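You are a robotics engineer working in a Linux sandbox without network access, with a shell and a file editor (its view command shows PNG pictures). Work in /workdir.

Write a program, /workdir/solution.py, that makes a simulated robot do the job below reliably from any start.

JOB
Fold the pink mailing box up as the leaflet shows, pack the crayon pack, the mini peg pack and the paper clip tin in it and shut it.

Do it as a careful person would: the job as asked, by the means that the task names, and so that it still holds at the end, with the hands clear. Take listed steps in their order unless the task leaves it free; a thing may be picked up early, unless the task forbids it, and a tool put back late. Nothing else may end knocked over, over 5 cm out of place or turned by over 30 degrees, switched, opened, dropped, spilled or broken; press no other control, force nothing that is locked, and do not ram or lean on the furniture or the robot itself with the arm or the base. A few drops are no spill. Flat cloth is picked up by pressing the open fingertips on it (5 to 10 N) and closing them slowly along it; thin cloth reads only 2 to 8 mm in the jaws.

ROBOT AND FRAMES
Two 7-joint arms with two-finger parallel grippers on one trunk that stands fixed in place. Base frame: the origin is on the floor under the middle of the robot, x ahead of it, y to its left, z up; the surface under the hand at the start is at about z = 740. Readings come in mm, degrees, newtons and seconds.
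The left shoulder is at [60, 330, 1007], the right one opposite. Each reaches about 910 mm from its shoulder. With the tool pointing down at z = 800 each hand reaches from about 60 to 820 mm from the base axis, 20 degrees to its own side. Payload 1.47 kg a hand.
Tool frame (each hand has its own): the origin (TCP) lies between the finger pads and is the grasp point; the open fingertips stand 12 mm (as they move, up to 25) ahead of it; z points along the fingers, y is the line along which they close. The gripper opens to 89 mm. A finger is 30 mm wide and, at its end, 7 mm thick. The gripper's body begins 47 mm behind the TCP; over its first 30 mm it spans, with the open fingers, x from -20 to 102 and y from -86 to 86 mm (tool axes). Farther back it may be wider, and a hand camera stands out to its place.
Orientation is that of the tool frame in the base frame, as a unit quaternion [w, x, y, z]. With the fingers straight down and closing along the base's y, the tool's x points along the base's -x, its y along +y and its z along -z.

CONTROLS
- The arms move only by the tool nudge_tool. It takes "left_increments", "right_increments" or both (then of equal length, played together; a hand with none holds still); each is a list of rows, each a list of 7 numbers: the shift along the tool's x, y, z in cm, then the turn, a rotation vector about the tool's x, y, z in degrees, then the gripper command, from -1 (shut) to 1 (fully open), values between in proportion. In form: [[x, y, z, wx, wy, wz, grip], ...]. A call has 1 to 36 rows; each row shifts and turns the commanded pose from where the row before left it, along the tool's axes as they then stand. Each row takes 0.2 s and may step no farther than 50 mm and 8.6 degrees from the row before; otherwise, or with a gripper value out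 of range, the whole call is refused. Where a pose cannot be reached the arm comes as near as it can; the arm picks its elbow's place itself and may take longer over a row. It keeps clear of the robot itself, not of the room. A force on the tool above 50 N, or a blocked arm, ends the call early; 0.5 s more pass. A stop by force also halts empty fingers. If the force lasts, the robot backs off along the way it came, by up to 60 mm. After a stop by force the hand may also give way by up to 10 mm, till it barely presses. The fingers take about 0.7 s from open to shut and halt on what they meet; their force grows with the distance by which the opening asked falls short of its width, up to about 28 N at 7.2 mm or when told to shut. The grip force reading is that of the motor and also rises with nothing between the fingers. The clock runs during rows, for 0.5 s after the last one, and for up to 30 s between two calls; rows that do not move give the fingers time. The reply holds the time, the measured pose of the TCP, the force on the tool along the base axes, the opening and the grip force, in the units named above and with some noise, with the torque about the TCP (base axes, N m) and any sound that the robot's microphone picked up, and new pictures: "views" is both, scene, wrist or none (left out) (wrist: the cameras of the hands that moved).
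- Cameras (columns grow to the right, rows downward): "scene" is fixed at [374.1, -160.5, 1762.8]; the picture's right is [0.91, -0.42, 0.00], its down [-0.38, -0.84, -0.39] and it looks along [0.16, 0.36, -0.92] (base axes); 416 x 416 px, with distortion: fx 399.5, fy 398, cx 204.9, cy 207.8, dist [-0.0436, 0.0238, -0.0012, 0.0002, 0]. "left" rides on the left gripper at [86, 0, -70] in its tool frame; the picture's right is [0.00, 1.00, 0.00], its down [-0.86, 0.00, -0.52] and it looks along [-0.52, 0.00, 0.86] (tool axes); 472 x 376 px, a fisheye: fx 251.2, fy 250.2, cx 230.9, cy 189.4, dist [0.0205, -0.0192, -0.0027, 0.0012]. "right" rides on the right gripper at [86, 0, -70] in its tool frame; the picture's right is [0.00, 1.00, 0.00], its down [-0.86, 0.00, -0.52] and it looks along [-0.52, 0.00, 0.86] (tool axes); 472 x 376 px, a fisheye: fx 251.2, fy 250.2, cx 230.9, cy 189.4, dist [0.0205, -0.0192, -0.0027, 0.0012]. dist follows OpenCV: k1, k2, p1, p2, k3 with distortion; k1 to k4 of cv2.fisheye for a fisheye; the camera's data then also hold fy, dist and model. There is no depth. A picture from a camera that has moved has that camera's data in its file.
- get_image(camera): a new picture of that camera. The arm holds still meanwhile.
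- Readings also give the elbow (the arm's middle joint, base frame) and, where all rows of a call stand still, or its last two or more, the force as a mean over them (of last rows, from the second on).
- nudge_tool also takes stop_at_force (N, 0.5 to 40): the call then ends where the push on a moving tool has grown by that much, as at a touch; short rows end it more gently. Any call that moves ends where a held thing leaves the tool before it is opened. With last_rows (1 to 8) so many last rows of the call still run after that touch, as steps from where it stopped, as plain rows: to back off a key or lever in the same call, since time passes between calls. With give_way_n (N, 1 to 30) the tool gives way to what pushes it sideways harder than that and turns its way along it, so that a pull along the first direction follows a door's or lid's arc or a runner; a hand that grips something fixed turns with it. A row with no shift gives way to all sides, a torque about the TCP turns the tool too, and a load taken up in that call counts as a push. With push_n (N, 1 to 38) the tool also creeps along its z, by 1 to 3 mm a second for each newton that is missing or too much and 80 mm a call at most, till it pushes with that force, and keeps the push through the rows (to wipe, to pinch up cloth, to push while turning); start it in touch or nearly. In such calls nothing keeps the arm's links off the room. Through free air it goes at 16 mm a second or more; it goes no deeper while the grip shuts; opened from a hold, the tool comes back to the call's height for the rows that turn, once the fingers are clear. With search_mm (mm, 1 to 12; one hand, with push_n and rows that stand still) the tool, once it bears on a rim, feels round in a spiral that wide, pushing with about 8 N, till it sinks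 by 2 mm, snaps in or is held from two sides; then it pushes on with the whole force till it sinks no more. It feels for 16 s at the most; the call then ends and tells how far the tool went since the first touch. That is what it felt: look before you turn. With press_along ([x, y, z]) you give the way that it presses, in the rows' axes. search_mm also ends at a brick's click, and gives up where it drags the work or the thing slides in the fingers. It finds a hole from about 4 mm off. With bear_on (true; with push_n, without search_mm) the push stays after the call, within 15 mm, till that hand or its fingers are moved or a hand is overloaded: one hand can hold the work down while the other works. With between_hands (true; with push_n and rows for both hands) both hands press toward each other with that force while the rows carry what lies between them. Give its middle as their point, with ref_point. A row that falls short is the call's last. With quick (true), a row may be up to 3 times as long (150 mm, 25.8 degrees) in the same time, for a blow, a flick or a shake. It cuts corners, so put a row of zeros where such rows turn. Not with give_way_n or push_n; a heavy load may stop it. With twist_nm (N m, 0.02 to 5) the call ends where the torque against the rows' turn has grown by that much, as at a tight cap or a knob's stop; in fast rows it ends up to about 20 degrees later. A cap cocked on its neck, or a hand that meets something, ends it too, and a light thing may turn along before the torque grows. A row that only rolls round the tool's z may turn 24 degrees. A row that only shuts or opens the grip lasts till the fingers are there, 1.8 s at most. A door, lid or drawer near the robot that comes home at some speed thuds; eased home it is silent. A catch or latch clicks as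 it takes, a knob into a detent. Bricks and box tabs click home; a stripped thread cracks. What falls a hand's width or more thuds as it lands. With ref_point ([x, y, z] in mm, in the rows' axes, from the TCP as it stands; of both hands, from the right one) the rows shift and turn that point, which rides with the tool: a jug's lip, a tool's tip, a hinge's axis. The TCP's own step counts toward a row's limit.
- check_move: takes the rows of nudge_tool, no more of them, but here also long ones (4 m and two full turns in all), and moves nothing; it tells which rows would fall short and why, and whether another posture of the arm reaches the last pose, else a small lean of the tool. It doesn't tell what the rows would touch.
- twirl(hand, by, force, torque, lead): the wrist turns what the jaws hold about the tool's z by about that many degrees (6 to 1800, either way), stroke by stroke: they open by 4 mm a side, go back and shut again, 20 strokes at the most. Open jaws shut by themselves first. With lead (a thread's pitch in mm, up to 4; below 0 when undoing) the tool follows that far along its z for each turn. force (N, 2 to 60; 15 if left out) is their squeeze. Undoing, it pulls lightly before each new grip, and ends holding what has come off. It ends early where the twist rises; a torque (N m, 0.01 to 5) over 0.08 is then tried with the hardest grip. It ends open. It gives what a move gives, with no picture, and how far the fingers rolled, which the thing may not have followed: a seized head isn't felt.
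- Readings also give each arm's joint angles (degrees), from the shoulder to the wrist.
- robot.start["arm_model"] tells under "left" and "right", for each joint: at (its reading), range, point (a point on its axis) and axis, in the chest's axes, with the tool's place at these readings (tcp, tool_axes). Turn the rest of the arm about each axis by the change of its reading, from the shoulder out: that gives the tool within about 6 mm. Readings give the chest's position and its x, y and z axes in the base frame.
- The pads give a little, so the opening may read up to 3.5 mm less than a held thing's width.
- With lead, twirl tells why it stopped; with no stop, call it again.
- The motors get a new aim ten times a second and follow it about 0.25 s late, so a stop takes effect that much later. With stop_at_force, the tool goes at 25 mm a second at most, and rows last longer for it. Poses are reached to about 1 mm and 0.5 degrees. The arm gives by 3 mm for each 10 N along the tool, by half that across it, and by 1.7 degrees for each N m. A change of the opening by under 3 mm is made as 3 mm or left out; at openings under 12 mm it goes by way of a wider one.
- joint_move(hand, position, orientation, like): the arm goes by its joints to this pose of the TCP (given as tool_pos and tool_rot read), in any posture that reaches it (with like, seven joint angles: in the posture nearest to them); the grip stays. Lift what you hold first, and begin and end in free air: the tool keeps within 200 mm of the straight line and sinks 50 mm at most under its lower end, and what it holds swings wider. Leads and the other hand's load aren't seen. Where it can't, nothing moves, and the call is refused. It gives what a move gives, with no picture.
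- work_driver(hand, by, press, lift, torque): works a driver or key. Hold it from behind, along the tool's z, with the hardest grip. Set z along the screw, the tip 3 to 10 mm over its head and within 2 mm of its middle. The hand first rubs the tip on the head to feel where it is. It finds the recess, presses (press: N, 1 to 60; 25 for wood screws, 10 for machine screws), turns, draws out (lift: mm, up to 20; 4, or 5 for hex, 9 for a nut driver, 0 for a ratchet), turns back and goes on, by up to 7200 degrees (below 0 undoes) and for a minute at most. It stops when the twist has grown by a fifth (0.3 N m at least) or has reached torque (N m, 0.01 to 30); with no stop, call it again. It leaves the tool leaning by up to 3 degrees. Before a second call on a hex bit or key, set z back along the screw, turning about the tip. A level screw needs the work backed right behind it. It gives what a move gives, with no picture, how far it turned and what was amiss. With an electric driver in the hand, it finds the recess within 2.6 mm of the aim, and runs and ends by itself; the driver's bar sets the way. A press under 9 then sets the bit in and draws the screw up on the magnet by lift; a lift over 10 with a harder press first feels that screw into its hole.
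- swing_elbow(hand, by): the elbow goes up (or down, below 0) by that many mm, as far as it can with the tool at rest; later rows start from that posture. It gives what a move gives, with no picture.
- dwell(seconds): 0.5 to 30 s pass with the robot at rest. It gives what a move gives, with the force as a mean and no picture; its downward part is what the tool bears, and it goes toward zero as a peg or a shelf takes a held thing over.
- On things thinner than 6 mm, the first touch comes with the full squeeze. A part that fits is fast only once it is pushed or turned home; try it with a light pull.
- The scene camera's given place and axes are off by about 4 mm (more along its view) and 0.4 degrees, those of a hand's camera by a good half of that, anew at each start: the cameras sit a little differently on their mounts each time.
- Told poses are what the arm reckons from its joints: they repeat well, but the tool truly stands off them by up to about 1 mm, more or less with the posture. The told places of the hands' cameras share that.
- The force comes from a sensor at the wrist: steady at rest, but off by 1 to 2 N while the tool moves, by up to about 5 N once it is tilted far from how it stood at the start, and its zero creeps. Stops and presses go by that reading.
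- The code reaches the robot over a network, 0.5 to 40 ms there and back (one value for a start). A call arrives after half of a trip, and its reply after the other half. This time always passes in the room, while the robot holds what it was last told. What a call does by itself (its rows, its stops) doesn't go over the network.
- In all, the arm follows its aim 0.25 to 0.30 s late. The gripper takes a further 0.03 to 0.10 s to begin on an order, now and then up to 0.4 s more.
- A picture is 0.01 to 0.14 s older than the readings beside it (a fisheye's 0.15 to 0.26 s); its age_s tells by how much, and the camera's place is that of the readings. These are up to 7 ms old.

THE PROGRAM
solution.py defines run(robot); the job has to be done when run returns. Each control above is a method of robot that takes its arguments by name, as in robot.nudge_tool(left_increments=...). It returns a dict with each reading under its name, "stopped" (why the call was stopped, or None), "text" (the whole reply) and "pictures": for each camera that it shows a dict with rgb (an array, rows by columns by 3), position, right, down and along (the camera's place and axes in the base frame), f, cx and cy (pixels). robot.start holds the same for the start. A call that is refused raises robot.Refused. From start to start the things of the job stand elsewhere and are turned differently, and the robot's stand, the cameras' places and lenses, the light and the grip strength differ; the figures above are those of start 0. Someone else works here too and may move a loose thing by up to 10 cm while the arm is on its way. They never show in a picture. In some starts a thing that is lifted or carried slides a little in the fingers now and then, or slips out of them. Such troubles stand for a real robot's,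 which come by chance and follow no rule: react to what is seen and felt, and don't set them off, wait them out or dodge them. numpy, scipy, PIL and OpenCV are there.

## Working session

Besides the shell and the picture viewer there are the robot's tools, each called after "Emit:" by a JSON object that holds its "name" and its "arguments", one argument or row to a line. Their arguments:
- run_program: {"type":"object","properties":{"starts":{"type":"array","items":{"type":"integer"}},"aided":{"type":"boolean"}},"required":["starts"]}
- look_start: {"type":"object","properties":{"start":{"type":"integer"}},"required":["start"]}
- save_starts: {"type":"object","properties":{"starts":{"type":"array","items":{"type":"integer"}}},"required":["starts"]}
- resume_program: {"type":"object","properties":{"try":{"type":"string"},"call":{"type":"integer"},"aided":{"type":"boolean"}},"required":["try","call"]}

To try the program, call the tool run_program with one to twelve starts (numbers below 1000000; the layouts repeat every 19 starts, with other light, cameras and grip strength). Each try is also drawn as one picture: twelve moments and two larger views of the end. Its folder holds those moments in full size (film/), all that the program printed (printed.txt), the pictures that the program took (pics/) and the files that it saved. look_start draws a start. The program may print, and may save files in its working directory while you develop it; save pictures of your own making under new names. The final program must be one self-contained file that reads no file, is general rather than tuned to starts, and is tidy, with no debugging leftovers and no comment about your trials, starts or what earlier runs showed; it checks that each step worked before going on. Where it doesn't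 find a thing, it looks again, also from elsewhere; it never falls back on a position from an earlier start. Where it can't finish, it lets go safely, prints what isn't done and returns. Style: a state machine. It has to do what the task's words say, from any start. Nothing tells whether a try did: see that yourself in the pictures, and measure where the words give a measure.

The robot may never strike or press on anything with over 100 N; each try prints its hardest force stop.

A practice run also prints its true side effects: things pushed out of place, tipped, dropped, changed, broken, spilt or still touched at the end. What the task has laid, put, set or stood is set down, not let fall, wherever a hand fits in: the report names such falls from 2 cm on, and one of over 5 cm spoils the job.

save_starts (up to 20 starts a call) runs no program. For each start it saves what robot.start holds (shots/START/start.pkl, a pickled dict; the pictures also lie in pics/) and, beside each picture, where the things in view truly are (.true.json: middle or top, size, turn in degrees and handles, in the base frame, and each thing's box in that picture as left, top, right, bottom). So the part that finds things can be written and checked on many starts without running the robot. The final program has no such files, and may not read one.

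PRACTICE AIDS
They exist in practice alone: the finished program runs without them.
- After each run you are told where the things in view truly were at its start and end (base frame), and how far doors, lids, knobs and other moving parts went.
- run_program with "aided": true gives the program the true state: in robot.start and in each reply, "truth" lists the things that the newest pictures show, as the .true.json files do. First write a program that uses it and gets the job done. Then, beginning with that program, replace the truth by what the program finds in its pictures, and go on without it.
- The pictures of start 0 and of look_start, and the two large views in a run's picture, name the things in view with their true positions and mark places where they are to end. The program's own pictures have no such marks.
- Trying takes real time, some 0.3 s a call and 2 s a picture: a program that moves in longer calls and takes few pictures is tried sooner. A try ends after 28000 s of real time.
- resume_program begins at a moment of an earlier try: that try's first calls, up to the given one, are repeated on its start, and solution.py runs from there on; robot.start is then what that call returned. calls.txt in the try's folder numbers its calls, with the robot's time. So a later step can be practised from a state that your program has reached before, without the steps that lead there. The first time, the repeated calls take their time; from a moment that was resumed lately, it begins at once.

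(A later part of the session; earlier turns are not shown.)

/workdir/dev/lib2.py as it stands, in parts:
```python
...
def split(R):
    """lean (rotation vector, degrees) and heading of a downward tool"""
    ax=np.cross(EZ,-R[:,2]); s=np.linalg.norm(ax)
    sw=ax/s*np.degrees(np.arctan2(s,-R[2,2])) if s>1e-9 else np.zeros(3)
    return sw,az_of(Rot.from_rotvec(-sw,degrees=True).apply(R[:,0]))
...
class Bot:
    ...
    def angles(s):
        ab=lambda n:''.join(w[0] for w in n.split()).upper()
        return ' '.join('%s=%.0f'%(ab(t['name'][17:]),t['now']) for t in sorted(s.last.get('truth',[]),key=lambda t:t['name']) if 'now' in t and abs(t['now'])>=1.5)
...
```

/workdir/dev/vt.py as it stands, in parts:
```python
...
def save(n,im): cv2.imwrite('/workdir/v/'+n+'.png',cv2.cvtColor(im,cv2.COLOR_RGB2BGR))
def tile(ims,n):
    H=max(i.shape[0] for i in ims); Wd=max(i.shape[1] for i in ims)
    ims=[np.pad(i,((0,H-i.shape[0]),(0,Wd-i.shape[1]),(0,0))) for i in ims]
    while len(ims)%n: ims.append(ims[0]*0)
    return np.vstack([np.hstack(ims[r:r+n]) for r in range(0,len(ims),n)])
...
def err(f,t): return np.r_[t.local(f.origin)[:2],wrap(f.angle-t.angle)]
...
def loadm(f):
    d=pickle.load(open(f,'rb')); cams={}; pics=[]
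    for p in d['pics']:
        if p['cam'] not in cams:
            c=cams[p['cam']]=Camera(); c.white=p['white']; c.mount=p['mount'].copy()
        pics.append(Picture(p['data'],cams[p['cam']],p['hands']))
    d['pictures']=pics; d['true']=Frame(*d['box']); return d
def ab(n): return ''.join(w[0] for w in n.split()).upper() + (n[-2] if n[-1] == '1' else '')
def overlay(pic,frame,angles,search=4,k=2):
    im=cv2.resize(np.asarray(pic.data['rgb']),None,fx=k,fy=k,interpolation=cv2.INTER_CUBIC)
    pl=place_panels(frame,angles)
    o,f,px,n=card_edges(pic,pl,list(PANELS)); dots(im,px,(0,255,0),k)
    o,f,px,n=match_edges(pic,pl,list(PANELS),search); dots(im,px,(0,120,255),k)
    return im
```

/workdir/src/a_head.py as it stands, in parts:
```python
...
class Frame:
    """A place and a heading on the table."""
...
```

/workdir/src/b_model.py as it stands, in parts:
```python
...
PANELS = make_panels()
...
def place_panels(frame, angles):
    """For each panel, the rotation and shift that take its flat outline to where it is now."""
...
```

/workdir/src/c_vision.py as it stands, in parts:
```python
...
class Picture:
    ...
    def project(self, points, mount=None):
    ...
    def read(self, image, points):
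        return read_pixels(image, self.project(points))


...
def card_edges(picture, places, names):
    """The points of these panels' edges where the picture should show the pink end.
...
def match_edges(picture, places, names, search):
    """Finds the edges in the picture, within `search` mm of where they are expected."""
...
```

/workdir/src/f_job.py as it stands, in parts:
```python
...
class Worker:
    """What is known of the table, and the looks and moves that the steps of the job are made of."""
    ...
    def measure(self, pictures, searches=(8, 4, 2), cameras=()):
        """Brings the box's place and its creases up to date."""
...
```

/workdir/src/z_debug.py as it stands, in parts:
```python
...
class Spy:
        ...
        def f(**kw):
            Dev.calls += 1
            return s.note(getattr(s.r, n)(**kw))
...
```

```bash
cd /workdir; cat runs/045_start4/log.txt | cut -c1-170; cat runs/048_start2/log.txt | cut -c1-200; nproc; free -g
```

```text
0 == survey t=0 
12  m01 err [-3.4  0.9  0.3] moved [ 3.3 -0.6] 1.4 
12 == fold_first_side t=17 
15  m02 err [-0.5  3.8  0.3] moved [0.1 0. ] -0.0 
22  m03 err [-0.9  1.1  0.6] moved [2.6 0.6] -0.0 
37  m04 err [-0.3  3.5 -0. ] moved [2.3 3.7] -1.3 S- 77/78 
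38 == drag_blank t=72 S-=78
47  m05 err [-3.9  1.9 -0.1] moved [ 4.7 -4.1] 0.1 
49   look paper  miss 9 err [-0.5 -0.5] 0 in box [ 177.4 -326.     8. ] tilt 0
54   look paper  miss 2 err [-3.  0.] 0 in box [ 192.  -355.9   33. ] tilt 0
59   look paper  miss 3 err [-1. -1.] 0 in box [ 194.7 -356.4    8. ] tilt 0
59 == drag_blank t=113 S-=78
67  m06 err [-3.6  1.7  0. ] moved [ 4.7 -4.2] 0.0 S- 73/78 
70  m07 err [ 1.3  5.2 -0.1] moved [0.2 0. ] 0.1 
76 == drag_blank t=152 S-=79
84  m08 err [-3.2 -0.2  0. ] moved [4.4 0.7] 0.4 
84 == calibrate t=164 S-=79
98  m09 err [-1.4  0.4 -0. ] moved [0. 0.] 0.0 
98 == fold_sides t=197 S-=79
105  m10 err [-0.7  1.1 -0.3] moved [1.1 1.9] -0.0 
120  m11 err [-0.8 -0.7  0.1] moved [2.2 0.7] -0.7 S+ 78/80 
120 == fold_front_ears t=237 S+=80 S-=78
129  m12 err [-0.5 -0.  -0.2] moved [0.8 1. ] -0.0 
136  m13 err [ 2.1  1.1 -0.3] moved [0.8 1.2] -0.3 FE+ 87/85 
143  m14 err [-0.9  0.7 -0.4] moved [0.5 0.8] -0.0 S- 66/71 FE- 83/86 
143 == fold_back_ears t=285 S+=73 S-=71 FE+=85 FE-=86
152  m15 err [-1.3 -0.5 -0.3] moved [-1.2 -1. ] 0.1 
159  m16 err [-1.  -0.3 -0.1] moved [-0.7  0.9] -0.1 BE+ 86/86 
166  m17 err [-1.   0.1 -0.4] moved [-0.5  0.9] 0.3 BE- 88/86 
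166 == raise_front t=335 S+=74 S-=71 FE+=84 FE-=86 BE+=86 BE-=86
175  m18 err [-0.6  0.5 -0.2] moved [1.5 1.1] -0.3 
182  m19 err [ 0.6  1.  -0.6] moved [1.  1.2] 0.0 
197  m20 err [-0.1  1.6  0.3] moved [-0.3  1.2] -0.4 FW 45/46 
197 == roll_front t=392 S+=80 S-=79 FE+=85 FE-=86 BE+=86 BE-=86 FW=46 IW=22
201      r [50.6 28.9 68.8] off 8 F [ 2.3 -5.7 15. ] w 47.5 
202      r [50.9 29.  67.1] off 11 F [ 1.8 -6.4 18.2] w 46.0 
203      r [50.3 29.2 65.8] off 13 F [ 0.9 -7.1 23.4] w 45.2 
206      r [51.3 29.4 63. ] off 13 F [ 1.  -6.3 22.5] w 40.3 
209      r [55.4 29.7 61.6] off 14 F [ 2.9 -7.  24.9] w 31.2 
211      r [59.5 31.  52.5] off 8 F [-0.5  0.9  9.5] w 18.2 
212      r [61.1 30.8 50.4] off 8 F [-5.2  2.7  6.6] w 15.2 
223     heard: click, click
230  m21 err [-1.2  0.1  0. ] moved [-1.   0.4] 0.1 FE+ 83/90 FW 82/90 
230 == fold_wings t=446 S+=89 S-=89 FE+=90 FE-=90 BE+=86 BE-=86 FW=90 WT=80 IW=99
237  m22 err [-1.1  0.6  0.2] moved [-2.3  2.1] -0.0 
252  m23 err [-0.9 -0.3  0.3] moved [-1.  2.] 0.5 W+ 89/88 
267  m24 err [-0.   1.7  0.7] moved [-1.7  3. ] -1.0 W- 87/84 
282  m25 err [-2.9  0.2 -0.1] moved [0. 0.] 0.0 F 49/46 
282 == raise_back t=542 S+=89 S-=89 FE+=90 FE-=90 BE+=86 BE-=86 W+=88 W-=84 F=46 FW=90 WT=80 IW=99
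289  m26 err [ 0.1  0.5 -0.1] moved [ 3.4 -4. ] 0.5 BE- 95/86 W- 79/84 
292  m27 err [0.6 0.2 0.4] moved [-0.2 -0. ] 0.0 W+ 83/87 
305  m28 err [-0.4  0.1  0.1] moved [-1.   0.5] 0.1 BW 34/34 
305 == pack t=582 S+=89 S-=89 FE+=90 FE-=90 BE+=86 BE-=86 W+=87 W-=84 F=46 BW=34 FW=90 WT=80 IW=99
308   look crayon miss 2 err [-0.5 -1. ] 0 in box [211.3 146.9   8. ] tilt 0
313   look crayon miss 3 err [-0.2 -1.9] 1 in box [-2.8  3.2 76. ] tilt 0
318   look crayon miss 3 err [-0.2  0.1] 0 in box [-4.9  4.1 11. ] tilt 0
318 == pack t=609 S+=89 S-=89 FE+=90 FE-=90 BE+=86 BE-=86 W+=87 W-=84 F=46 BW=34 FW=90 WT=80 IW=99
320   look mini p miss 8 err [-0.5 -1.5] 0 in box [-313.7  302.2    8. ] tilt 0
325 TROUBLE pack the mini peg pack is not where it was
325 == recover t=622 S+=89 S-=89 FE+=90 FE-=90 BE+=86 BE-=86 W+=87 W-=84 F=46 BW=34 FW=90 WT=80 IW=99
337  m29 err [-2.2  0.5  0.4] moved [0.8 0.6] 0.0 
337 == pack t=640 S+=89 S-=89 FE+=90 FE-=90 BE+=86 BE-=86 W+=87 W-=84 F=46 BW=34 FW=90 WT=80 IW=99
340   look mini p miss 4 err [0.5 0.5] 0 in box [-314.7  240.3    8. ] tilt 0
345   look mini p miss 6 err [ 0.9 -4.4] -1 in box [-3.4 52.1 76. ] tilt 1
350   look mini p miss 7 err [-0.1  0.6] 1 in box [-6.4 50.1 11. ] tilt 0
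350 == pack t=678 S+=89 S-=89 FE+=90 FE-=90 BE+=86 BE-=86 W+=87 W-=84 F=46 BW=34 FW=90 WT=80 IW=99
353   look paper  miss 1 err [-0.5  0. ] 0 in box [249.9  31.2   8. ] tilt 0
358   look paper  miss 1 err [ 0.9 -0.2] 0 in box [ -3.2 -46.9  75. ] tilt 0
363   look paper  miss 1 err [0.9 0.8] 0 in box [ -2.2 -48.9  11. ] tilt 0
363 == pack t=703 S+=89 S-=89 FE+=90 FE-=90 BE+=86 BE-=86 W+=87 W-=84 F=46 BW=34 FW=90 WT=80 IW=99
363 == lower_lid t=703 S+=89 S-=89 FE+=90 FE-=90 BE+=86 BE-=86 W+=87 W-=84 F=46 BW=34 FW=90 WT=80 IW=99
367  m30 err [-0.6 -0.4  0. ] moved [0.  0.3] -0.0 
373  m31 err [-1.2  0.1  0.1] moved [-0.   0.2] 0.2 FW 56/90 
376 == tuck_flap t=728 S+=89 S-=89 FE+=90 FE-=90 BE+=90 BE-=90 W+=87 W-=84 F=45 L=58 BW=90 FW=90 WT=80 IW=99
382  m32 err [0.4 0.8 0.1] moved [4.8 1.3] 0.3 F 41/36 
389 == press_lid t=747 S+=89 S-=89 FE+=90 FE-=90 BE+=89 BE-=89 W+=87 W-=87 F=96 L=74 BW=87 FW=90 WT=80 IW=99
398  m33 err [-0.5  0.2  0.1] moved [4.  1.7] -0.0 L 84/92 
398 == finish t=768 S+=89 S-=89 FE+=90 FE-=90 BE+=90 BE-=90 W+=88 W-=88 F=88 L=92 BW=88 FW=90 WT=80 IW=99
400 END finish t=773 S+=89 S-=89 FE+=90 FE-=90 BE+=90 BE-=90 W+=88 W-=88 F=88 L=92 BW=88 FW=90 WT=80 IW=99
176 == roll_front t=368 S+=80 S-=75 FE+=85 FE-=85 BE+=86 BE-=86 FW=47 WT=3 IW=20
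177      r [176.7  28.1  55.9] off 1 F [-2.1 -0.6 -0.4] w 49.9 S+=80 S-=75 FE+=85 FE-=85 BE+=86 BE-=86 FW=47 WT=3 IW=20
178      r [56.3 29.2 70.4] off 5 F [ 0.1 -3.3  6.5] w 56.7 S+=79 S-=77 FE+=90 FE-=90 BE+=86 BE-=86 FW=90 WT=6 IW=84
179      l [-47.7  -4.8  42.4] off 19 F [-0.9  0.2 -0.9] w 0.0 S+=79 S-=78 FE+=89 FE-=89 BE+=86 BE-=86 FW=89 WT=11 IW=83
180      l [-66.6   0.3  78.4] off 1 F [-0.3  0.1 -0.4] w 88.7 S+=79 S-=78 FE+=89 FE-=89 BE+=86 BE-=86 FW=89 WT=11 IW=84
181      l [-67.8   1.6  64. ] off 3 F [-0.2 -0.4  3.4] w 62.9 S+=92 S-=92 FE+=90 FE-=90 BE+=85 BE-=85 FW=88 WT=11 IW=87
182      r [55.2 28.5 62.6] off 1 F [-0.7 -0.7  2.1] w 47.7 S+=92 S-=92 FE+=90 FE-=90 BE+=85 BE-=85 FW=87 WT=12 IW=101
183      r [55.2 28.5 60.7] off 2 F [-0.1 -0.7  2.3] w 43.7 S+=92 S-=92 FE+=90 FE-=90 BE+=85 BE-=85 FW=86 WT=12 IW=109
184      r [54.4 28.9 57. ] off 1 F [ 0.  -0.1  2.2] w 39.1 S+=92 S-=92 FE+=90 FE-=90 BE+=85 BE-=85 FW=84 WT=11 IW=118
185      r [53.1 28.7 56.3] off 4 F [-2.8 -0.3  4.6] w 35.6 S+=92 S-=92 FE+=90 FE-=90 BE+=84 BE-=84 FW=85 WT=10 IW=124
186     STOP stopped in row 2 (right hand): the held thing left the tool; the commanded pose is now the measured one
187      r [55.5 28.6 52. ] off 1 F [-1. -0.  3.] w 27.9 S+=92 S-=92 FE+=90 FE-=90 BE+=83 BE-=83 FW=89 WT=10 IW=135
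188      r [58.2 28.4 49.9] off 1 F [-1.7 -0.4  3.8] w 23.6 S+=92 S-=92 FE+=90 FE-=90 BE+=82 BE-=82 FW=90 WT=11 IW=140
189      r [60.2 28.5 49.2] off 3 F [-2.2 -0.6  5.2] w 21.1 S+=92 S-=92 FE+=90 FE-=90 BE+=81 BE-=81 FW=90 WT=17 IW=138
190      r [65.6 29.  48.2] off 3 F [-1.4  0.1  5.3] w 18.0 S+=92 S-=92 FE+=90 FE-=90 BE+=77 BE-=78 FW=91 WT=27 IW=134
191      r [65.8 37.9 47.8] off 6 F [ 5.3 -2.5 12.9] w 16.7 S+=92 S-=92 FE+=90 FE-=90 BE+=77 BE-=78 FW=91 WT=35 IW=131
192      r [67.3 37.8 46.2] off 5 F [ 6.1 -1.5  9.3] w 13.9 S+=92 S-=92 FE+=90 FE-=90 BE+=77 BE-=78 FW=91 WT=44 IW=128
192 == lock_front t=397 S+=92 S-=92 FE+=90 FE-=90 BE+=77 BE-=78 FW=91 WT=44 IW=128
193      l [-67.7   1.  109.2] off 3 F [-0.3 -0.1 -0.4] w 61.7 S+=92 S-=92 FE+=90 FE-=90 BE+=77 BE-=78 FW=91 WT=50 IW=125
194      l [ 56.  -46.6  97.2] off 1 F [-0.2  0.1 -0.7] w 0.0 S+=92 S-=92 FE+=90 FE-=90 BE+=77 BE-=78 FW=90 WT=53 IW=123
195      l [ 54.8 -46.   82.1] off 8 F [-0.8  0.1  0.7] w 0.0 S+=92 S-=92 FE+=90 FE-=90 BE+=77 BE-=78 FW=90 WT=55 IW=122
196      r [65.3 37.5 44.6] off 5 F [ 1.6 -2.5  6.9] w 10.5 S+=92 S-=92 FE+=90 FE-=90 BE+=77 BE-=78 FW=90 WT=55 IW=122
197      l [ 56.  -45.9  81.3] off 1 F [-2.5 -3.3  8.6] w 0.0 S+=92 S-=92 FE+=90 FE-=90 BE+=77 BE-=78 FW=90 WT=57 IW=121
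198      l [ 56.5 -45.7  81.2] off 1 F [-4.3 -4.6 14.6] w 0.0 S+=92 S-=92 FE+=90 FE-=90 BE+=77 BE-=78 FW=90 WT=59 IW=120
199      l [ 57.  -45.3  80.9] off 1 F [-5.4 -6.1 20.3] w 0.0 S+=92 S-=92 FE+=90 FE-=90 BE+=77 BE-=78 FW=90 WT=60 IW=119
200      l [ 57.8 -45.   80.1] off 1 F [-7.7 -8.1 25.7] w 0.0 S+=92 S-=91 FE+=90 FE-=90 BE+=77 BE-=78 FW=90 WT=67 IW=112
201      l [ 58.9 -44.6  79.8] off 1 F [-8.8 -9.  31.3] w 0.0 S+=92 S-=91 FE+=90 FE-=90 BE+=77 BE-=78 FW=90 WT=69 IW=111
202     heard: click, click
202      l [ 59.1 -44.1  77.3] off 3 F [-10.6 -10.6  37.1] w 0.0 S+=91 S-=90 FE+=90 FE-=90 BE+=77 BE-=78 BW=-2 FW=90 WT=91 IW=89
203      l [ 51.3 -47.8  94.5] off 25 F [-0.4  0.1  0. ] w 0.0 S+=91 S-=90 FE+=90 FE-=90 BE+=77 BE-=78 FW=90 WT=95 IW=86
204      l [-49.5 -39.6 135.8] off 1 F [-0.4  0.3 -0.2] w 0.0 S+=91 S-=90 FE+=90 FE-=90 BE+=77 BE-=78 FW=90 WT=95 IW=86
205      r [65.4 37.4 41.4] off 3 F [ 0.  -0.1  0.1] w 40.0 S+=91 S-=90 FE+=90 FE-=90 BE+=77 BE-=78 FW=90 WT=93 IW=86
206      l [-387.1  -54.4  219.6] off 1 F [-0.4 -0.1  0.1] w 88.7 S+=91 S-=90 FE+=90 FE-=90 BE+=77 BE-=78 FW=90 WT=93 IW=86
207      r [129.6   0.4 149.8] off 1 F [ 0.6 -0.1  0. ] w 88.7 S+=91 S-=90 FE+=90 FE-=90 BE+=77 BE-=78 FW=90 WT=93 IW=86
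209  m01 err [-1.6 -1.1 -0.1] moved [ 2.  -0.5] -0.1 S+ 80/91 S- 76/90 FE+ 85/90 FE- 85/90 BE+ 86/77 BE- 86/78 FW 80/90 WT 80/93 IW 100/86 
209 END fold_wings t=423 S+=91 S-=90 FE+=90 FE-=90 BE+=77 BE-=78 FW=90 WT=93 IW=86
2
               total        used        free      shared  buff/cache   available
Mem:               3           0           3           0           0           3
Swap:              0           0           0
```

```bash
cd /workdir; cat > dev/ve.py <<'EOF'
exec(open('/workdir/dev/vt.py').read())
from multiprocessing import Pool
def one(f):
    d=loadm(f)
    if 'box' not in d: return None
    w=Worker.__new__(Worker); w.box=Frame(*d['before'][0]); w.angles=dict(d['before'][1]); w.unsure=set(d['changed'])
    a,kw=d['args']; t=time.time(); e=''
    s=kw.get('searches') or next((x for x in a if isinstance(x,tuple) and x and isinstance(x[0],int)),(8,4,2))
    try: w.measure(d['pictures'],s)
    except Trouble as x: e=str(x)
    bad=['%s %.0f/%.0f'%(ab(n),w.angles.get(n,0),v) for n,v in d['angles'].items() if abs(w.angles.get(n,0)-v)>4]
    return f.split('runs/')[1][:-4],d['state'],err(w.box,d['true']),bad,e,time.time()-t
if __name__=='__main__':
    fs=sorted(sum([glob.glob('/workdir/runs/'+p) for p in sys.argv[1].split(',')],[]))
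    R=[r for r in Pool(2).map(one,fs) if r]
    by={}
    for r in R: by.setdefault(r[1],[]).append(r)
    for s,rs in by.items():
        E=np.array([r[2] for r in rs]); print('%-16s n=%d mean'%(s,len(rs)),E.mean(0),'sd',E.std(0),'max',np.abs(E).max(0),'t %.1f'%np.mean([r[5] for r in rs]))
        for r in rs:
            if len(sys.argv)>2 and (np.abs(r[2][:2]).max()>3 or abs(r[2][2])>1.2 or r[3] or r[4]) and s not in ('survey',): print('     ',r[0],r[2],*r[3],r[4])
EOF
time python3 dev/ve.py '045_*/m*.pkl' v; ls runs/045_start2/m*.pkl | wc -l
```

```text
survey           n=6 mean [-1.3 -0.   0.1] sd [2.4 1.6 0.5] max [5.7 2.7 0.9] t 0.4
fold_first_side  n=18 mean [1.1 0.8 0.1] sd [1.9 2.2 0.7] max [6.5 4.2 2.4] t 0.4
      045_start2/m02 [-1.9  4.2 -0.1] 
      045_start2/m04 [ 6.5 -3.3  2.4] S- 79/75 
      045_start3/m02 [ 3.2 -1.2 -0.2] 
      045_start4/m02 [-0.5  3.8  0.3] 
      045_start4/m04 [-0.3  3.5 -0. ] 
      045_start5/m04 [-0.8  0.  -1.1] the box is not where it was
      045_start7/m02 [1.2 3.7 0.1] 
      045_start7/m04 [1.8 3.4 0.4] S- 71/80 
drag_blank       n=22 mean [0.2 0.3 0. ] sd [3.2 2.3 0.4] max [7.3 5.2 1.4] t 0.2
      045_start2/m05 [-5.8  1.  -0.1] 
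      045_start2/m07 [-4.  -0.3 -0.4] 
      045_start3/m05 [ 1.2 -3.8 -0.4] S+ 73/79 
      045_start3/m06 [ 0.8 -3.8 -0.3] S+ 74/79 
      045_start3/m07 [ 1.7 -4.8 -0.1] S+ 74/79 
      045_start3/m08 [3.6 2.9 0. ] 
      045_start4/m05 [-3.9  1.9 -0.1] 
      045_start4/m06 [-3.6  1.7  0. ] S- 73/78 
      045_start4/m07 [ 1.3  5.2 -0.1] 
      045_start4/m08 [-3.2 -0.2  0. ] 
      045_start5/m05 [ 5.   0.5 -0.9] S+ 75/79 
      045_start5/m06 [1.3 1.1 0.2] S+ 75/79 
      045_start5/m08 [ 7.3 -0.4  0.3] 
      045_start6/m05 [ 0.2 -1.2  0.4] S- 75/79 
      045_start6/m06 [-0.1 -1.   0.3] S- 75/79 
      045_start6/m08 [0.  3.  0.1] 
      045_start7/m05 [1.8 1.2 1.4] S- 72/79 
      045_start7/m06 [ 3.1  1.  -0.1] 
      045_start7/m07 [-4.   0.7  0. ] 
calibrate        n=6 mean [-0.1  1.1 -0.1] sd [1.  1.1 0.2] max [1.6 2.6 0.4] t 0.6
fold_sides       n=12 mean [-0.8  0.1 -0.2] sd [0.5 0.7 0.4] max [2.  1.2 1.1] t 0.5
fold_front_ears  n=18 mean [-0.3  0.2 -0.3] sd [1.1 0.8 0.4] max [2.  2.  1.2] t 0.5
      045_start4/m14 [-0.9  0.7 -0.4] S- 66/71 
      045_start5/m14 [-1.  -0.2 -1.2] 
fold_back_ears   n=18 mean [-0.7 -0.6 -0.5] sd [0.4 0.8 0.4] max [1.3 2.3 1.6] t 0.5
      045_start2/m14 [ 0.1 -0.7 -0.2] S+ 68/73 FE+ 91/85 
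      045_start3/m15 [-0.8  0.7 -0.3] FE+ 109/85 
      045_start3/m16 [-1.   0.6 -0.6] FE+ 90/85 
      045_start5/m15 [-0.2 -1.9 -1.3] S+ 68/72 
      045_start5/m16 [-1.3 -2.3 -1.4] 
      045_start5/m17 [-1.2 -2.  -1.6] BE- 90/85 
      045_start7/m16 [-0.8  0.1 -0.3] FE- 64/87 
raise_front      n=18 mean [-0.3  1.  -0.4] sd [0.6 0.8 0.5] max [1.2 2.9 1.7] t 0.6
      045_start2/m17 [-0.5  0.  -0.3] BE+ 67/86 
      045_start2/m19 [-0.5  1.   0.5] BE- 90/86 
      045_start3/m18 [ 0.8  2.7 -1. ] BE- 69/86 
      045_start3/m19 [-0.9  1.1 -0.3] BE- 90/85 
      045_start5/m18 [ 0.4  1.5 -1.7] BE+ 90/84 
      045_start5/m20 [ 0.3  1.5 -0.4] BE- 90/85 
      045_start6/m20 [-0.   1.1  0.3] BE- 90/86 
recover          n=17 mean [-0.4 -1.  -0.2] sd [1.8 2.5 0.5] max [6.1 5.2 1.1] t 0.9
      045_start2/m20 [-0.7 -2.3 -0.2] WT 25/3 
      045_start2/m22 [-1.2 -1.8  0.1] FE+ 92/85 FE- 90/85 WT 25/34 IW 65/72 
      045_start2/m23 [-0.9 -2.1  0. ] FW 37/43 WT 23/30 IW 62/49 
      045_start2/m25 [-0.3 -1.9  0.1] WT 22/16 IW 57/62 
      045_start3/m22 [-1.5  0.6 -0.1] FE+ 98/85 FE- 93/85 WT 24/37 IW 64/71 
      045_start3/m24 [ 6.1  2.2 -0.2] BE- 67/87 FW 22/39 WT 24/33 IW 64/44 
      045_start3/m25 [-1.4  3.3 -0.4] S- 62/67 FE+ 57/71 FE- 54/72 BE+ 69/85 BE- 75/87 F 33/27 FW 11/24 WT 24/18 
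      045_start5/m21 [ 0.5 -4.7 -0.8] WT 25/6 
      045_start5/m22 [ 0.5 -5.2 -1.1] FE+ 95/85 FE- 90/84 WT 25/36 IW 65/71 
      045_start5/m24 [ 0.5 -4.5 -1.1] FE+ 63/70 WT 24/31 IW 38/28 
      045_start5/m25 [ 0.6 -4.1 -1.1] FE- 69/91 WT 25/38 IW 65/40 
roll_front       n=9 mean [19.1 -3.2 -0.4] sd [26.6  2.9  1.9] max [63.3  6.8  4.1] t 1.1
      045_start2/m21 [-10.8  -6.8   3.7] FW 90/53 WT 80/34 IW 100/72 the box is not where it was
      045_start2/m24 [60.7 -5.2 -1.3] FW 90/15 WT 80/16 IW 100/62 the box is not where it was
      045_start2/m26 [63.3  0.9 -4.1] FW 90/13 WT 80/15 IW 100/62 the box is not where it was
      045_start3/m23 [30.6 -5.9  0.1] S+ 79/67 FE+ 85/69 FE- 85/70 F 0/27 L 0/-29 FW 92/39 WT 80/33 IW 100/44 
      045_start4/m21 [-1.2  0.1  0. ] FE+ 83/90 FW 82/90 
      045_start5/m23 [29.8 -6.  -0.8] S+ 73/68 S- 72/62 FE+ 91/70 FE- 90/68 BE- 66/86 FW 67/30 WT 80/31 IW 100/28 
      045_start5/m26 [ 0.8 -4.7 -1. ] FW 62/52 WT 80/37 IW 100/69 
      045_start6/m21 [-0.8 -0.9 -0. ] FE- 85/90 
      045_start7/m20 [-0.8 -0.4 -0.1] FE+ 85/90 BE+ 91/86 
fold_wings       n=12 mean [-0.8  0.6  0.4] sd [1.2 0.7 0.4] max [3.3 1.5 1.1] t 0.7
      045_start6/m23 [-0.1 -0.1  0.1] W+ 92/86 
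      045_start6/m24 [-0.7  1.   1.1] W- 91/83 
      045_start6/m25 [-3.3 -0.1  0.2] 
      045_start7/m23 [-0.3  1.5  0.6] S- 84/89 
raise_back       n=9 mean [0.5 0.3 0.1] sd [0.9 0.6 0.2] max [1.7 1.3 0.4] t 0.8
      045_start4/m26 [ 0.1  0.5 -0.1] BE- 95/86 W- 79/84 
      045_start4/m27 [0.6 0.2 0.4] W+ 83/87 
      045_start7/m25 [ 1.4  1.3 -0.3] BE- 91/86 
lower_lid        n=4 mean [-0.4 -0.   0. ] sd [0.9 0.8 0.2] max [1.2 1.1 0.2] t 0.4
      045_start4/m31 [-1.2  0.1  0.1] FW 56/90 
tuck_flap        n=2 mean [ 0.8  0.6 -0. ] sd [0.3 0.1 0.1] max [1.1 0.8 0.2] t 0.5
      045_start4/m32 [0.4 0.8 0.1] F 41/36 
      045_start6/m31 [ 1.1  0.5 -0.2] BE- 86/90 FW 95/90 
press_lid        n=2 mean [-0.7 -0.1  0. ] sd [0.2 0.2 0.1] max [0.9 0.3 0.1] t 1.3
      045_start4/m33 [-0.5  0.2  0.1] L 84/92 
26
real	0m53.435s
user	1m42.744s
sys	0m0.802s
```

```bash
cd /workdir; cat > dev/v1.py <<'EOF'
exec(open('/workdir/dev/vt.py').read())
ims=[]
for f in sys.argv[1:]:
    d=loadm('/workdir/runs/'+f+'.pkl')
    for p in d['pictures']:
        n=len(card_edges(p,place_panels(d['true'],d['angles']),list(PANELS))[0])
        if n>15: ims.append(overlay(p,d['true'],d['angles'])[:620,80:860])
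    print(f,[p.camera.mount for p in d['pictures']])
save('a',tile(ims,2))
EOF
python3 dev/v1.py 045_start2/m04 045_start5/m04
```

```text
045_start2/m04 [array([0., 0., 0., 0., 0., 0.]), array([0., 0., 0., 0., 0., 0.])]
045_start5/m04 [array([0., 0., 0., 0., 0., 0.]), array([0., 0., 0., 0., 0., 0.])]
```

View /workdir/v/a.png

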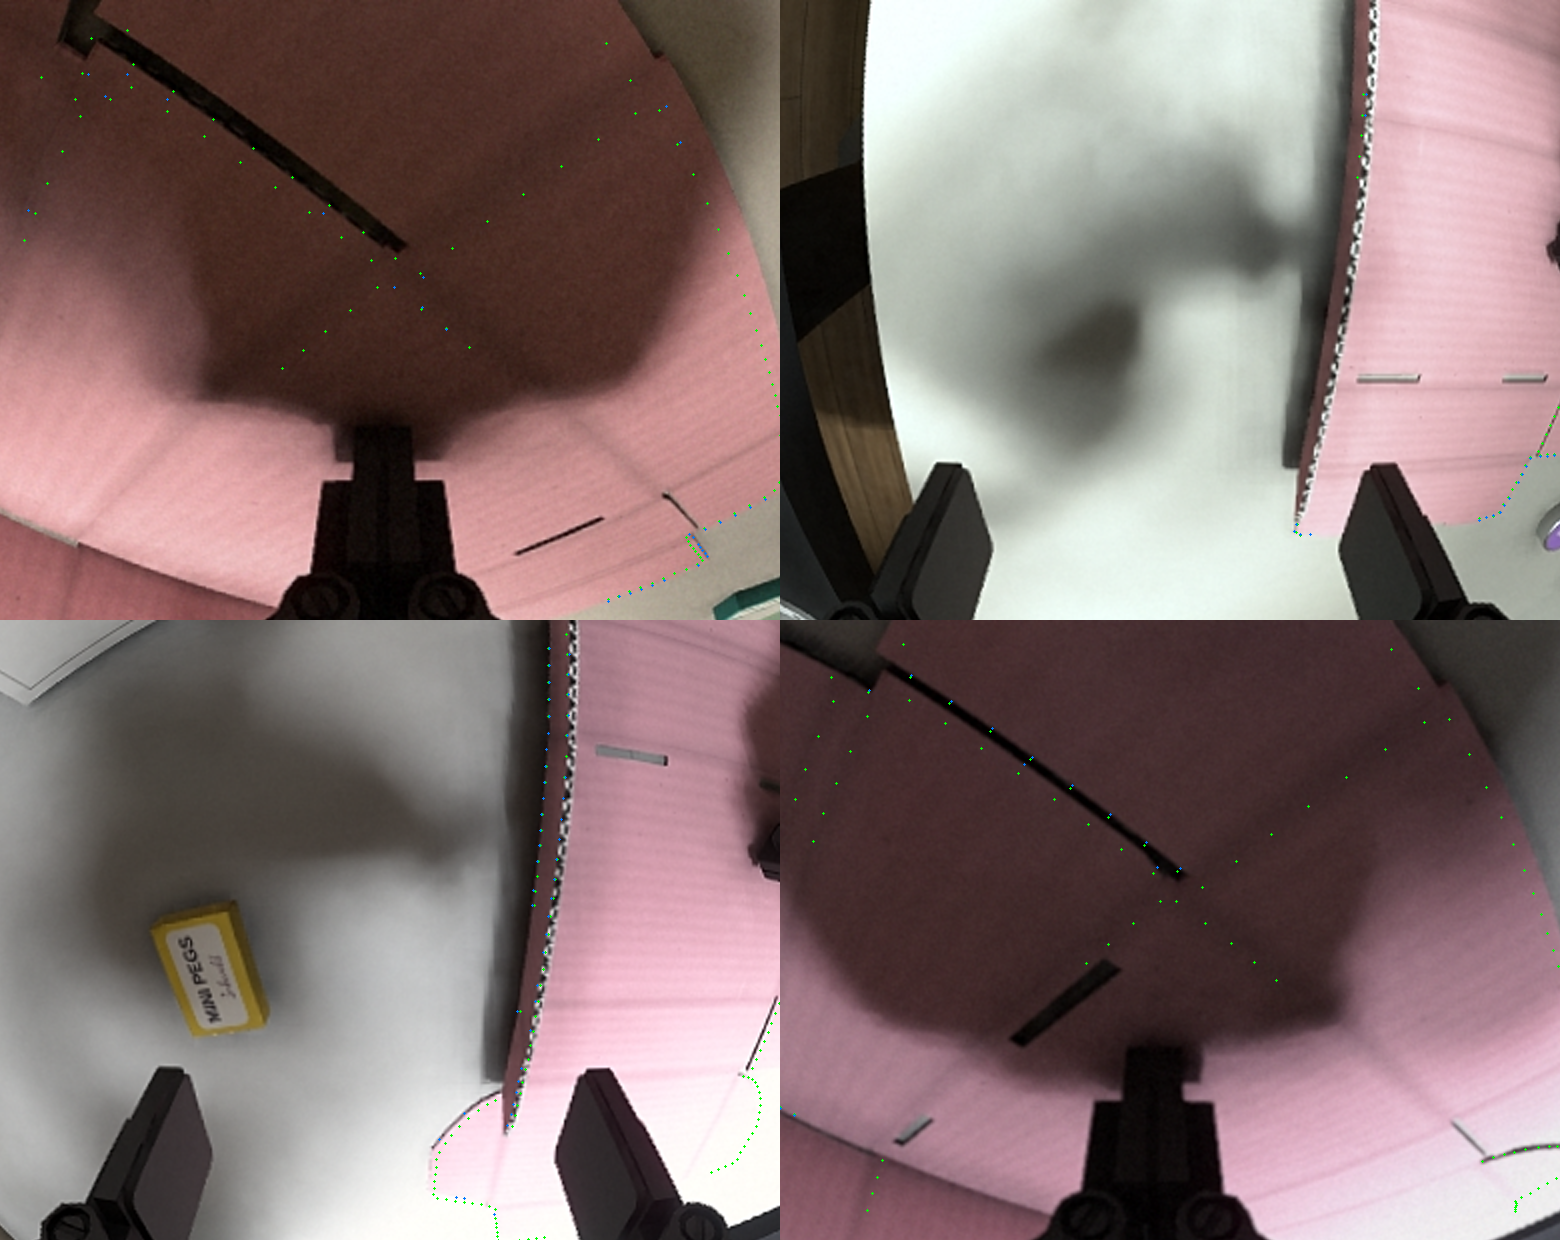

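```bash
cd /workdir; python3 dev/v1.py 045_start4/m33 045_start4/m21 045_start5/m16 045_start4/m31
```

```text
045_start4/m33 [array([ 3.9, -0.6,  1.3, -0.3, -0.3,  0. ]), array([-0.3, -1.8,  1.9, -0.3, -0.1, -0.2])]
045_start4/m21 [array([ 3.9, -0.6,  1.3, -0.3, -0.3,  0. ]), array([-0.3, -1.8,  1.9, -0.3, -0.1, -0.2])]
045_start5/m16 [array([ 2.1,  4. , -0.8,  0. , -0.4,  0.3]), array([ 5.2,  0.8,  5.3, -0.3, -0.7,  0.6])]
045_start4/m31 [array([ 3.9, -0.6,  1.3, -0.3, -0.3,  0. ]), array([-0.3, -1.8,  1.9, -0.3, -0.1, -0.2])]
```

View /workdir/v/a.png

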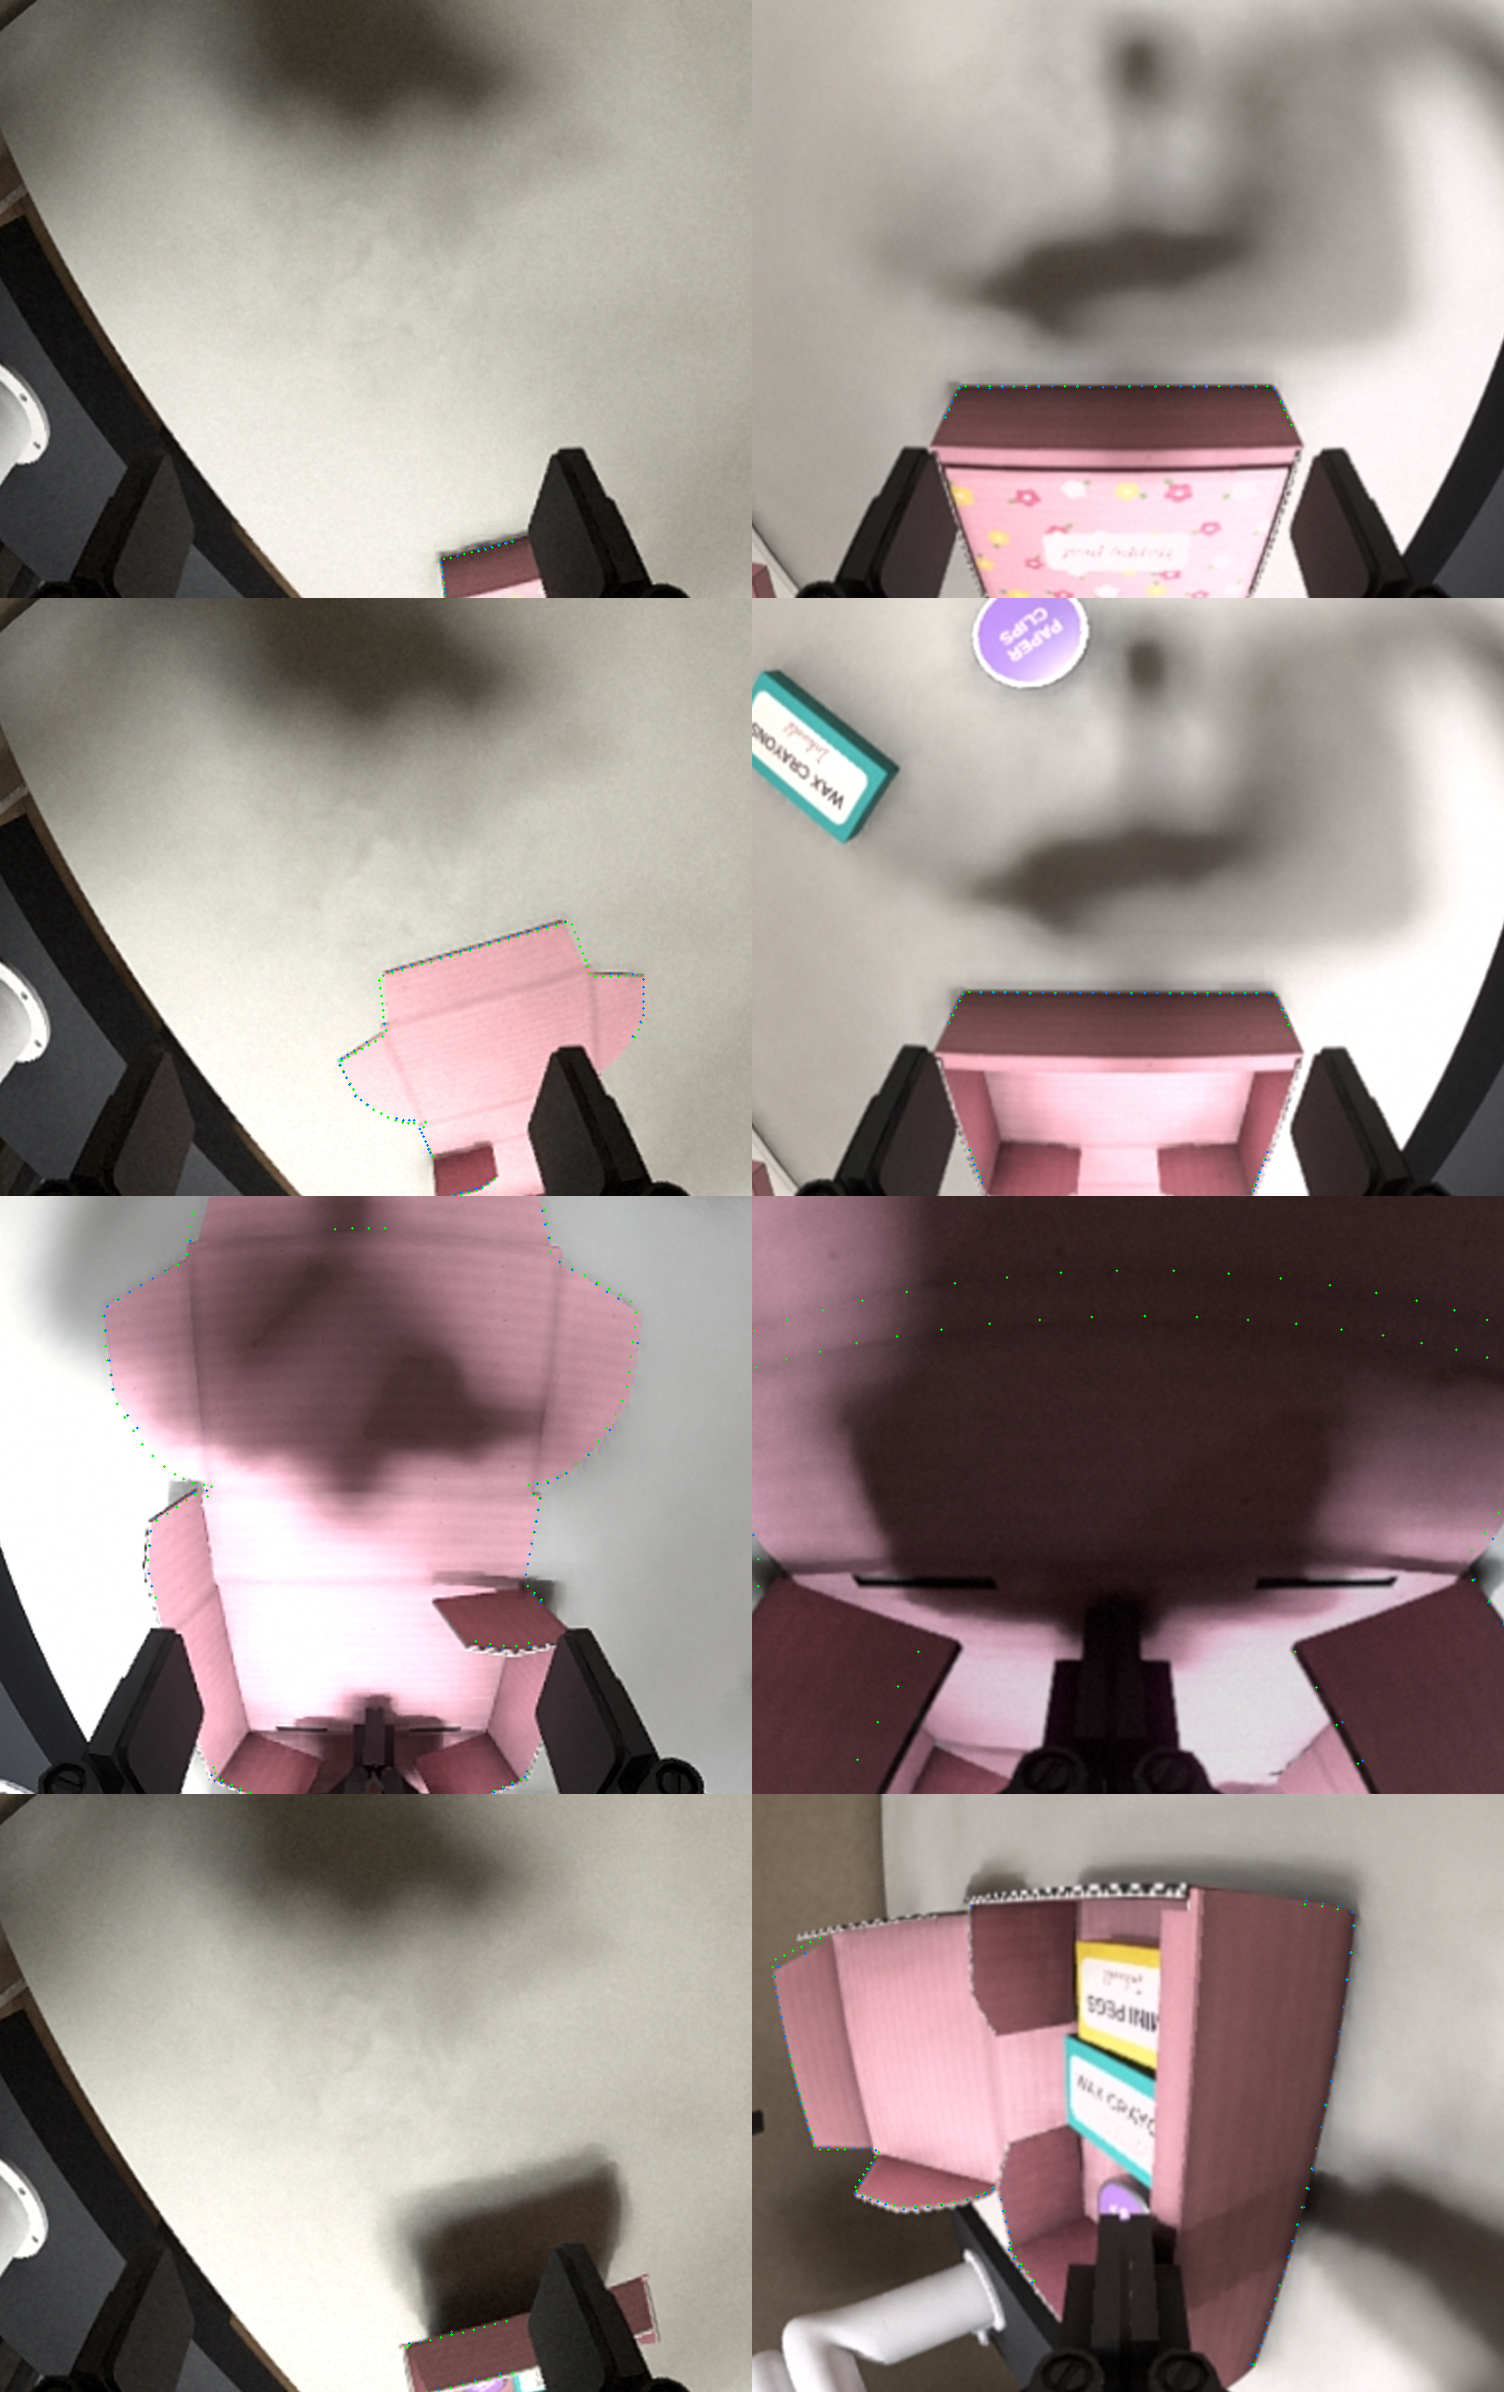

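```bash
cd /workdir; cat > dev/vm.py <<'EOF'
exec(open('/workdir/dev/vt.py').read())
from multiprocessing import Pool
def best_mounts(run):
    ds=[loadm(f) for f in sorted(glob.glob('/workdir/runs/%s/m*.pkl'%run))]
    ds=[d for d in ds if d['state'] not in('recover','roll_front')]
    cams={}
    for d in ds:
        for p,q in zip(d['pictures'],d['pics']): cams.setdefault(q['cam'],[]).append((p,d))
    out=[]
    for c,items in cams.items():
        cal=items[-1][0].camera.mount.copy(); m=np.zeros(6)
        for search in (6,3,2):
            M=[]
            for p,d in items:
                p.camera.mount=m; pl=place_panels(d['true'],d['angles'])
                o,f,px,n=match_edges(p,pl,list(PANELS),search)
                if len(o): M.append((p,np.array([pl[a][0]@b+pl[a][1] for a,b in zip(o,f)]),px,n))
            def res(v): return np.concatenate([((p.project(P,v[:6])-px)*n).sum(1)+v[6] for p,P,px,n in M])
            r=least_squares(res,np.r_[m,0],loss='cauchy',f_scale=search/3); m=r.x[:6]
        out.append('%s cal %s best %s bias px %.2f mad %.2f n %d'%(run,cal,np.round(m,2),r.x[6],np.median(np.abs(res(r.x))),len(res(r.x))))
    return out
if __name__=='__main__':
    np.set_printoptions(precision=2)
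    for o in Pool(2).map(best_mounts,sys.argv[1:]): print(*o,sep='\n')
EOF
time python3 dev/vm.py 045_start2 045_start3 045_start4 045_start5 045_start6 045_start7
```

```text
045_start2 cal [ 2.03  2.19  5.7  -0.22 -0.3  -0.34] best [ 0.27  2.16  6.78 -0.17  0.1  -0.11] bias px -0.00 mad 0.39 n 1486
045_start2 cal [-0.08 -1.24  1.94 -0.37 -0.14 -0.31] best [-1.25 -0.8   1.43 -0.3  -0.06 -0.17] bias px 0.15 mad 0.39 n 1381
045_start3 cal [-0.54  0.44  1.73  0.04 -0.25 -0.04] best [-2.22 -1.14  2.55 -0.23 -0.05 -0.24] bias px 0.23 mad 0.31 n 1079
045_start3 cal [ 1.99  0.76  1.41 -0.21 -0.19 -0.16] best [ 1.45  1.01  1.13 -0.22  0.04 -0.22] bias px 0.05 mad 0.38 n 1674
045_start4 cal [ 3.92 -0.58  1.31 -0.32 -0.29  0.  ] best [ 2.7  -0.53  2.77 -0.39 -0.06  0.09] bias px -0.01 mad 0.41 n 2055
045_start4 cal [-0.31 -1.77  1.87 -0.31 -0.11 -0.19] best [-1.41 -1.53  1.56 -0.21  0.1  -0.14] bias px 0.05 mad 0.42 n 2323
045_start5 cal [ 2.15  4.03 -0.77  0.04 -0.37  0.27] best [-1.15  3.17  0.25  0.02  0.36 -0.28] bias px 0.06 mad 0.40 n 1235
045_start5 cal [ 5.17  0.82  5.26 -0.31 -0.7   0.61] best [ 0.27 -0.67  3.47 -0.55 -0.07 -0.07] bias px 0.30 mad 0.38 n 1417
045_start6 cal [ 0.4   0.87 -0.72  0.01 -0.21 -0.08] best [-1.25  1.16 -0.07  0.14  0.11 -0.08] bias px 0.07 mad 0.39 n 1601
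045_start6 cal [ 2.69 -0.57 -0.04 -0.09  0.06  0.03] best [ 0.9  -1.49 -0.92 -0.15  0.23  0.03] bias px 0.09 mad 0.41 n 2330
045_start7 cal [ 3.83  2.36  1.69 -0.3  -0.48 -0.24] best [ 0.56  2.11  2.13 -0.3  -0.01 -0.07] bias px 0.19 mad 0.34 n 1445
045_start7 cal [ 2.22  0.26  0.69 -0.35  0.02 -0.38] best [ 0.48  0.64 -0.29 -0.26  0.24 -0.53] bias px 0.14 mad 0.41 n 1656
real	0m21.455s
user	0m40.336s
sys	0m1.042s
```

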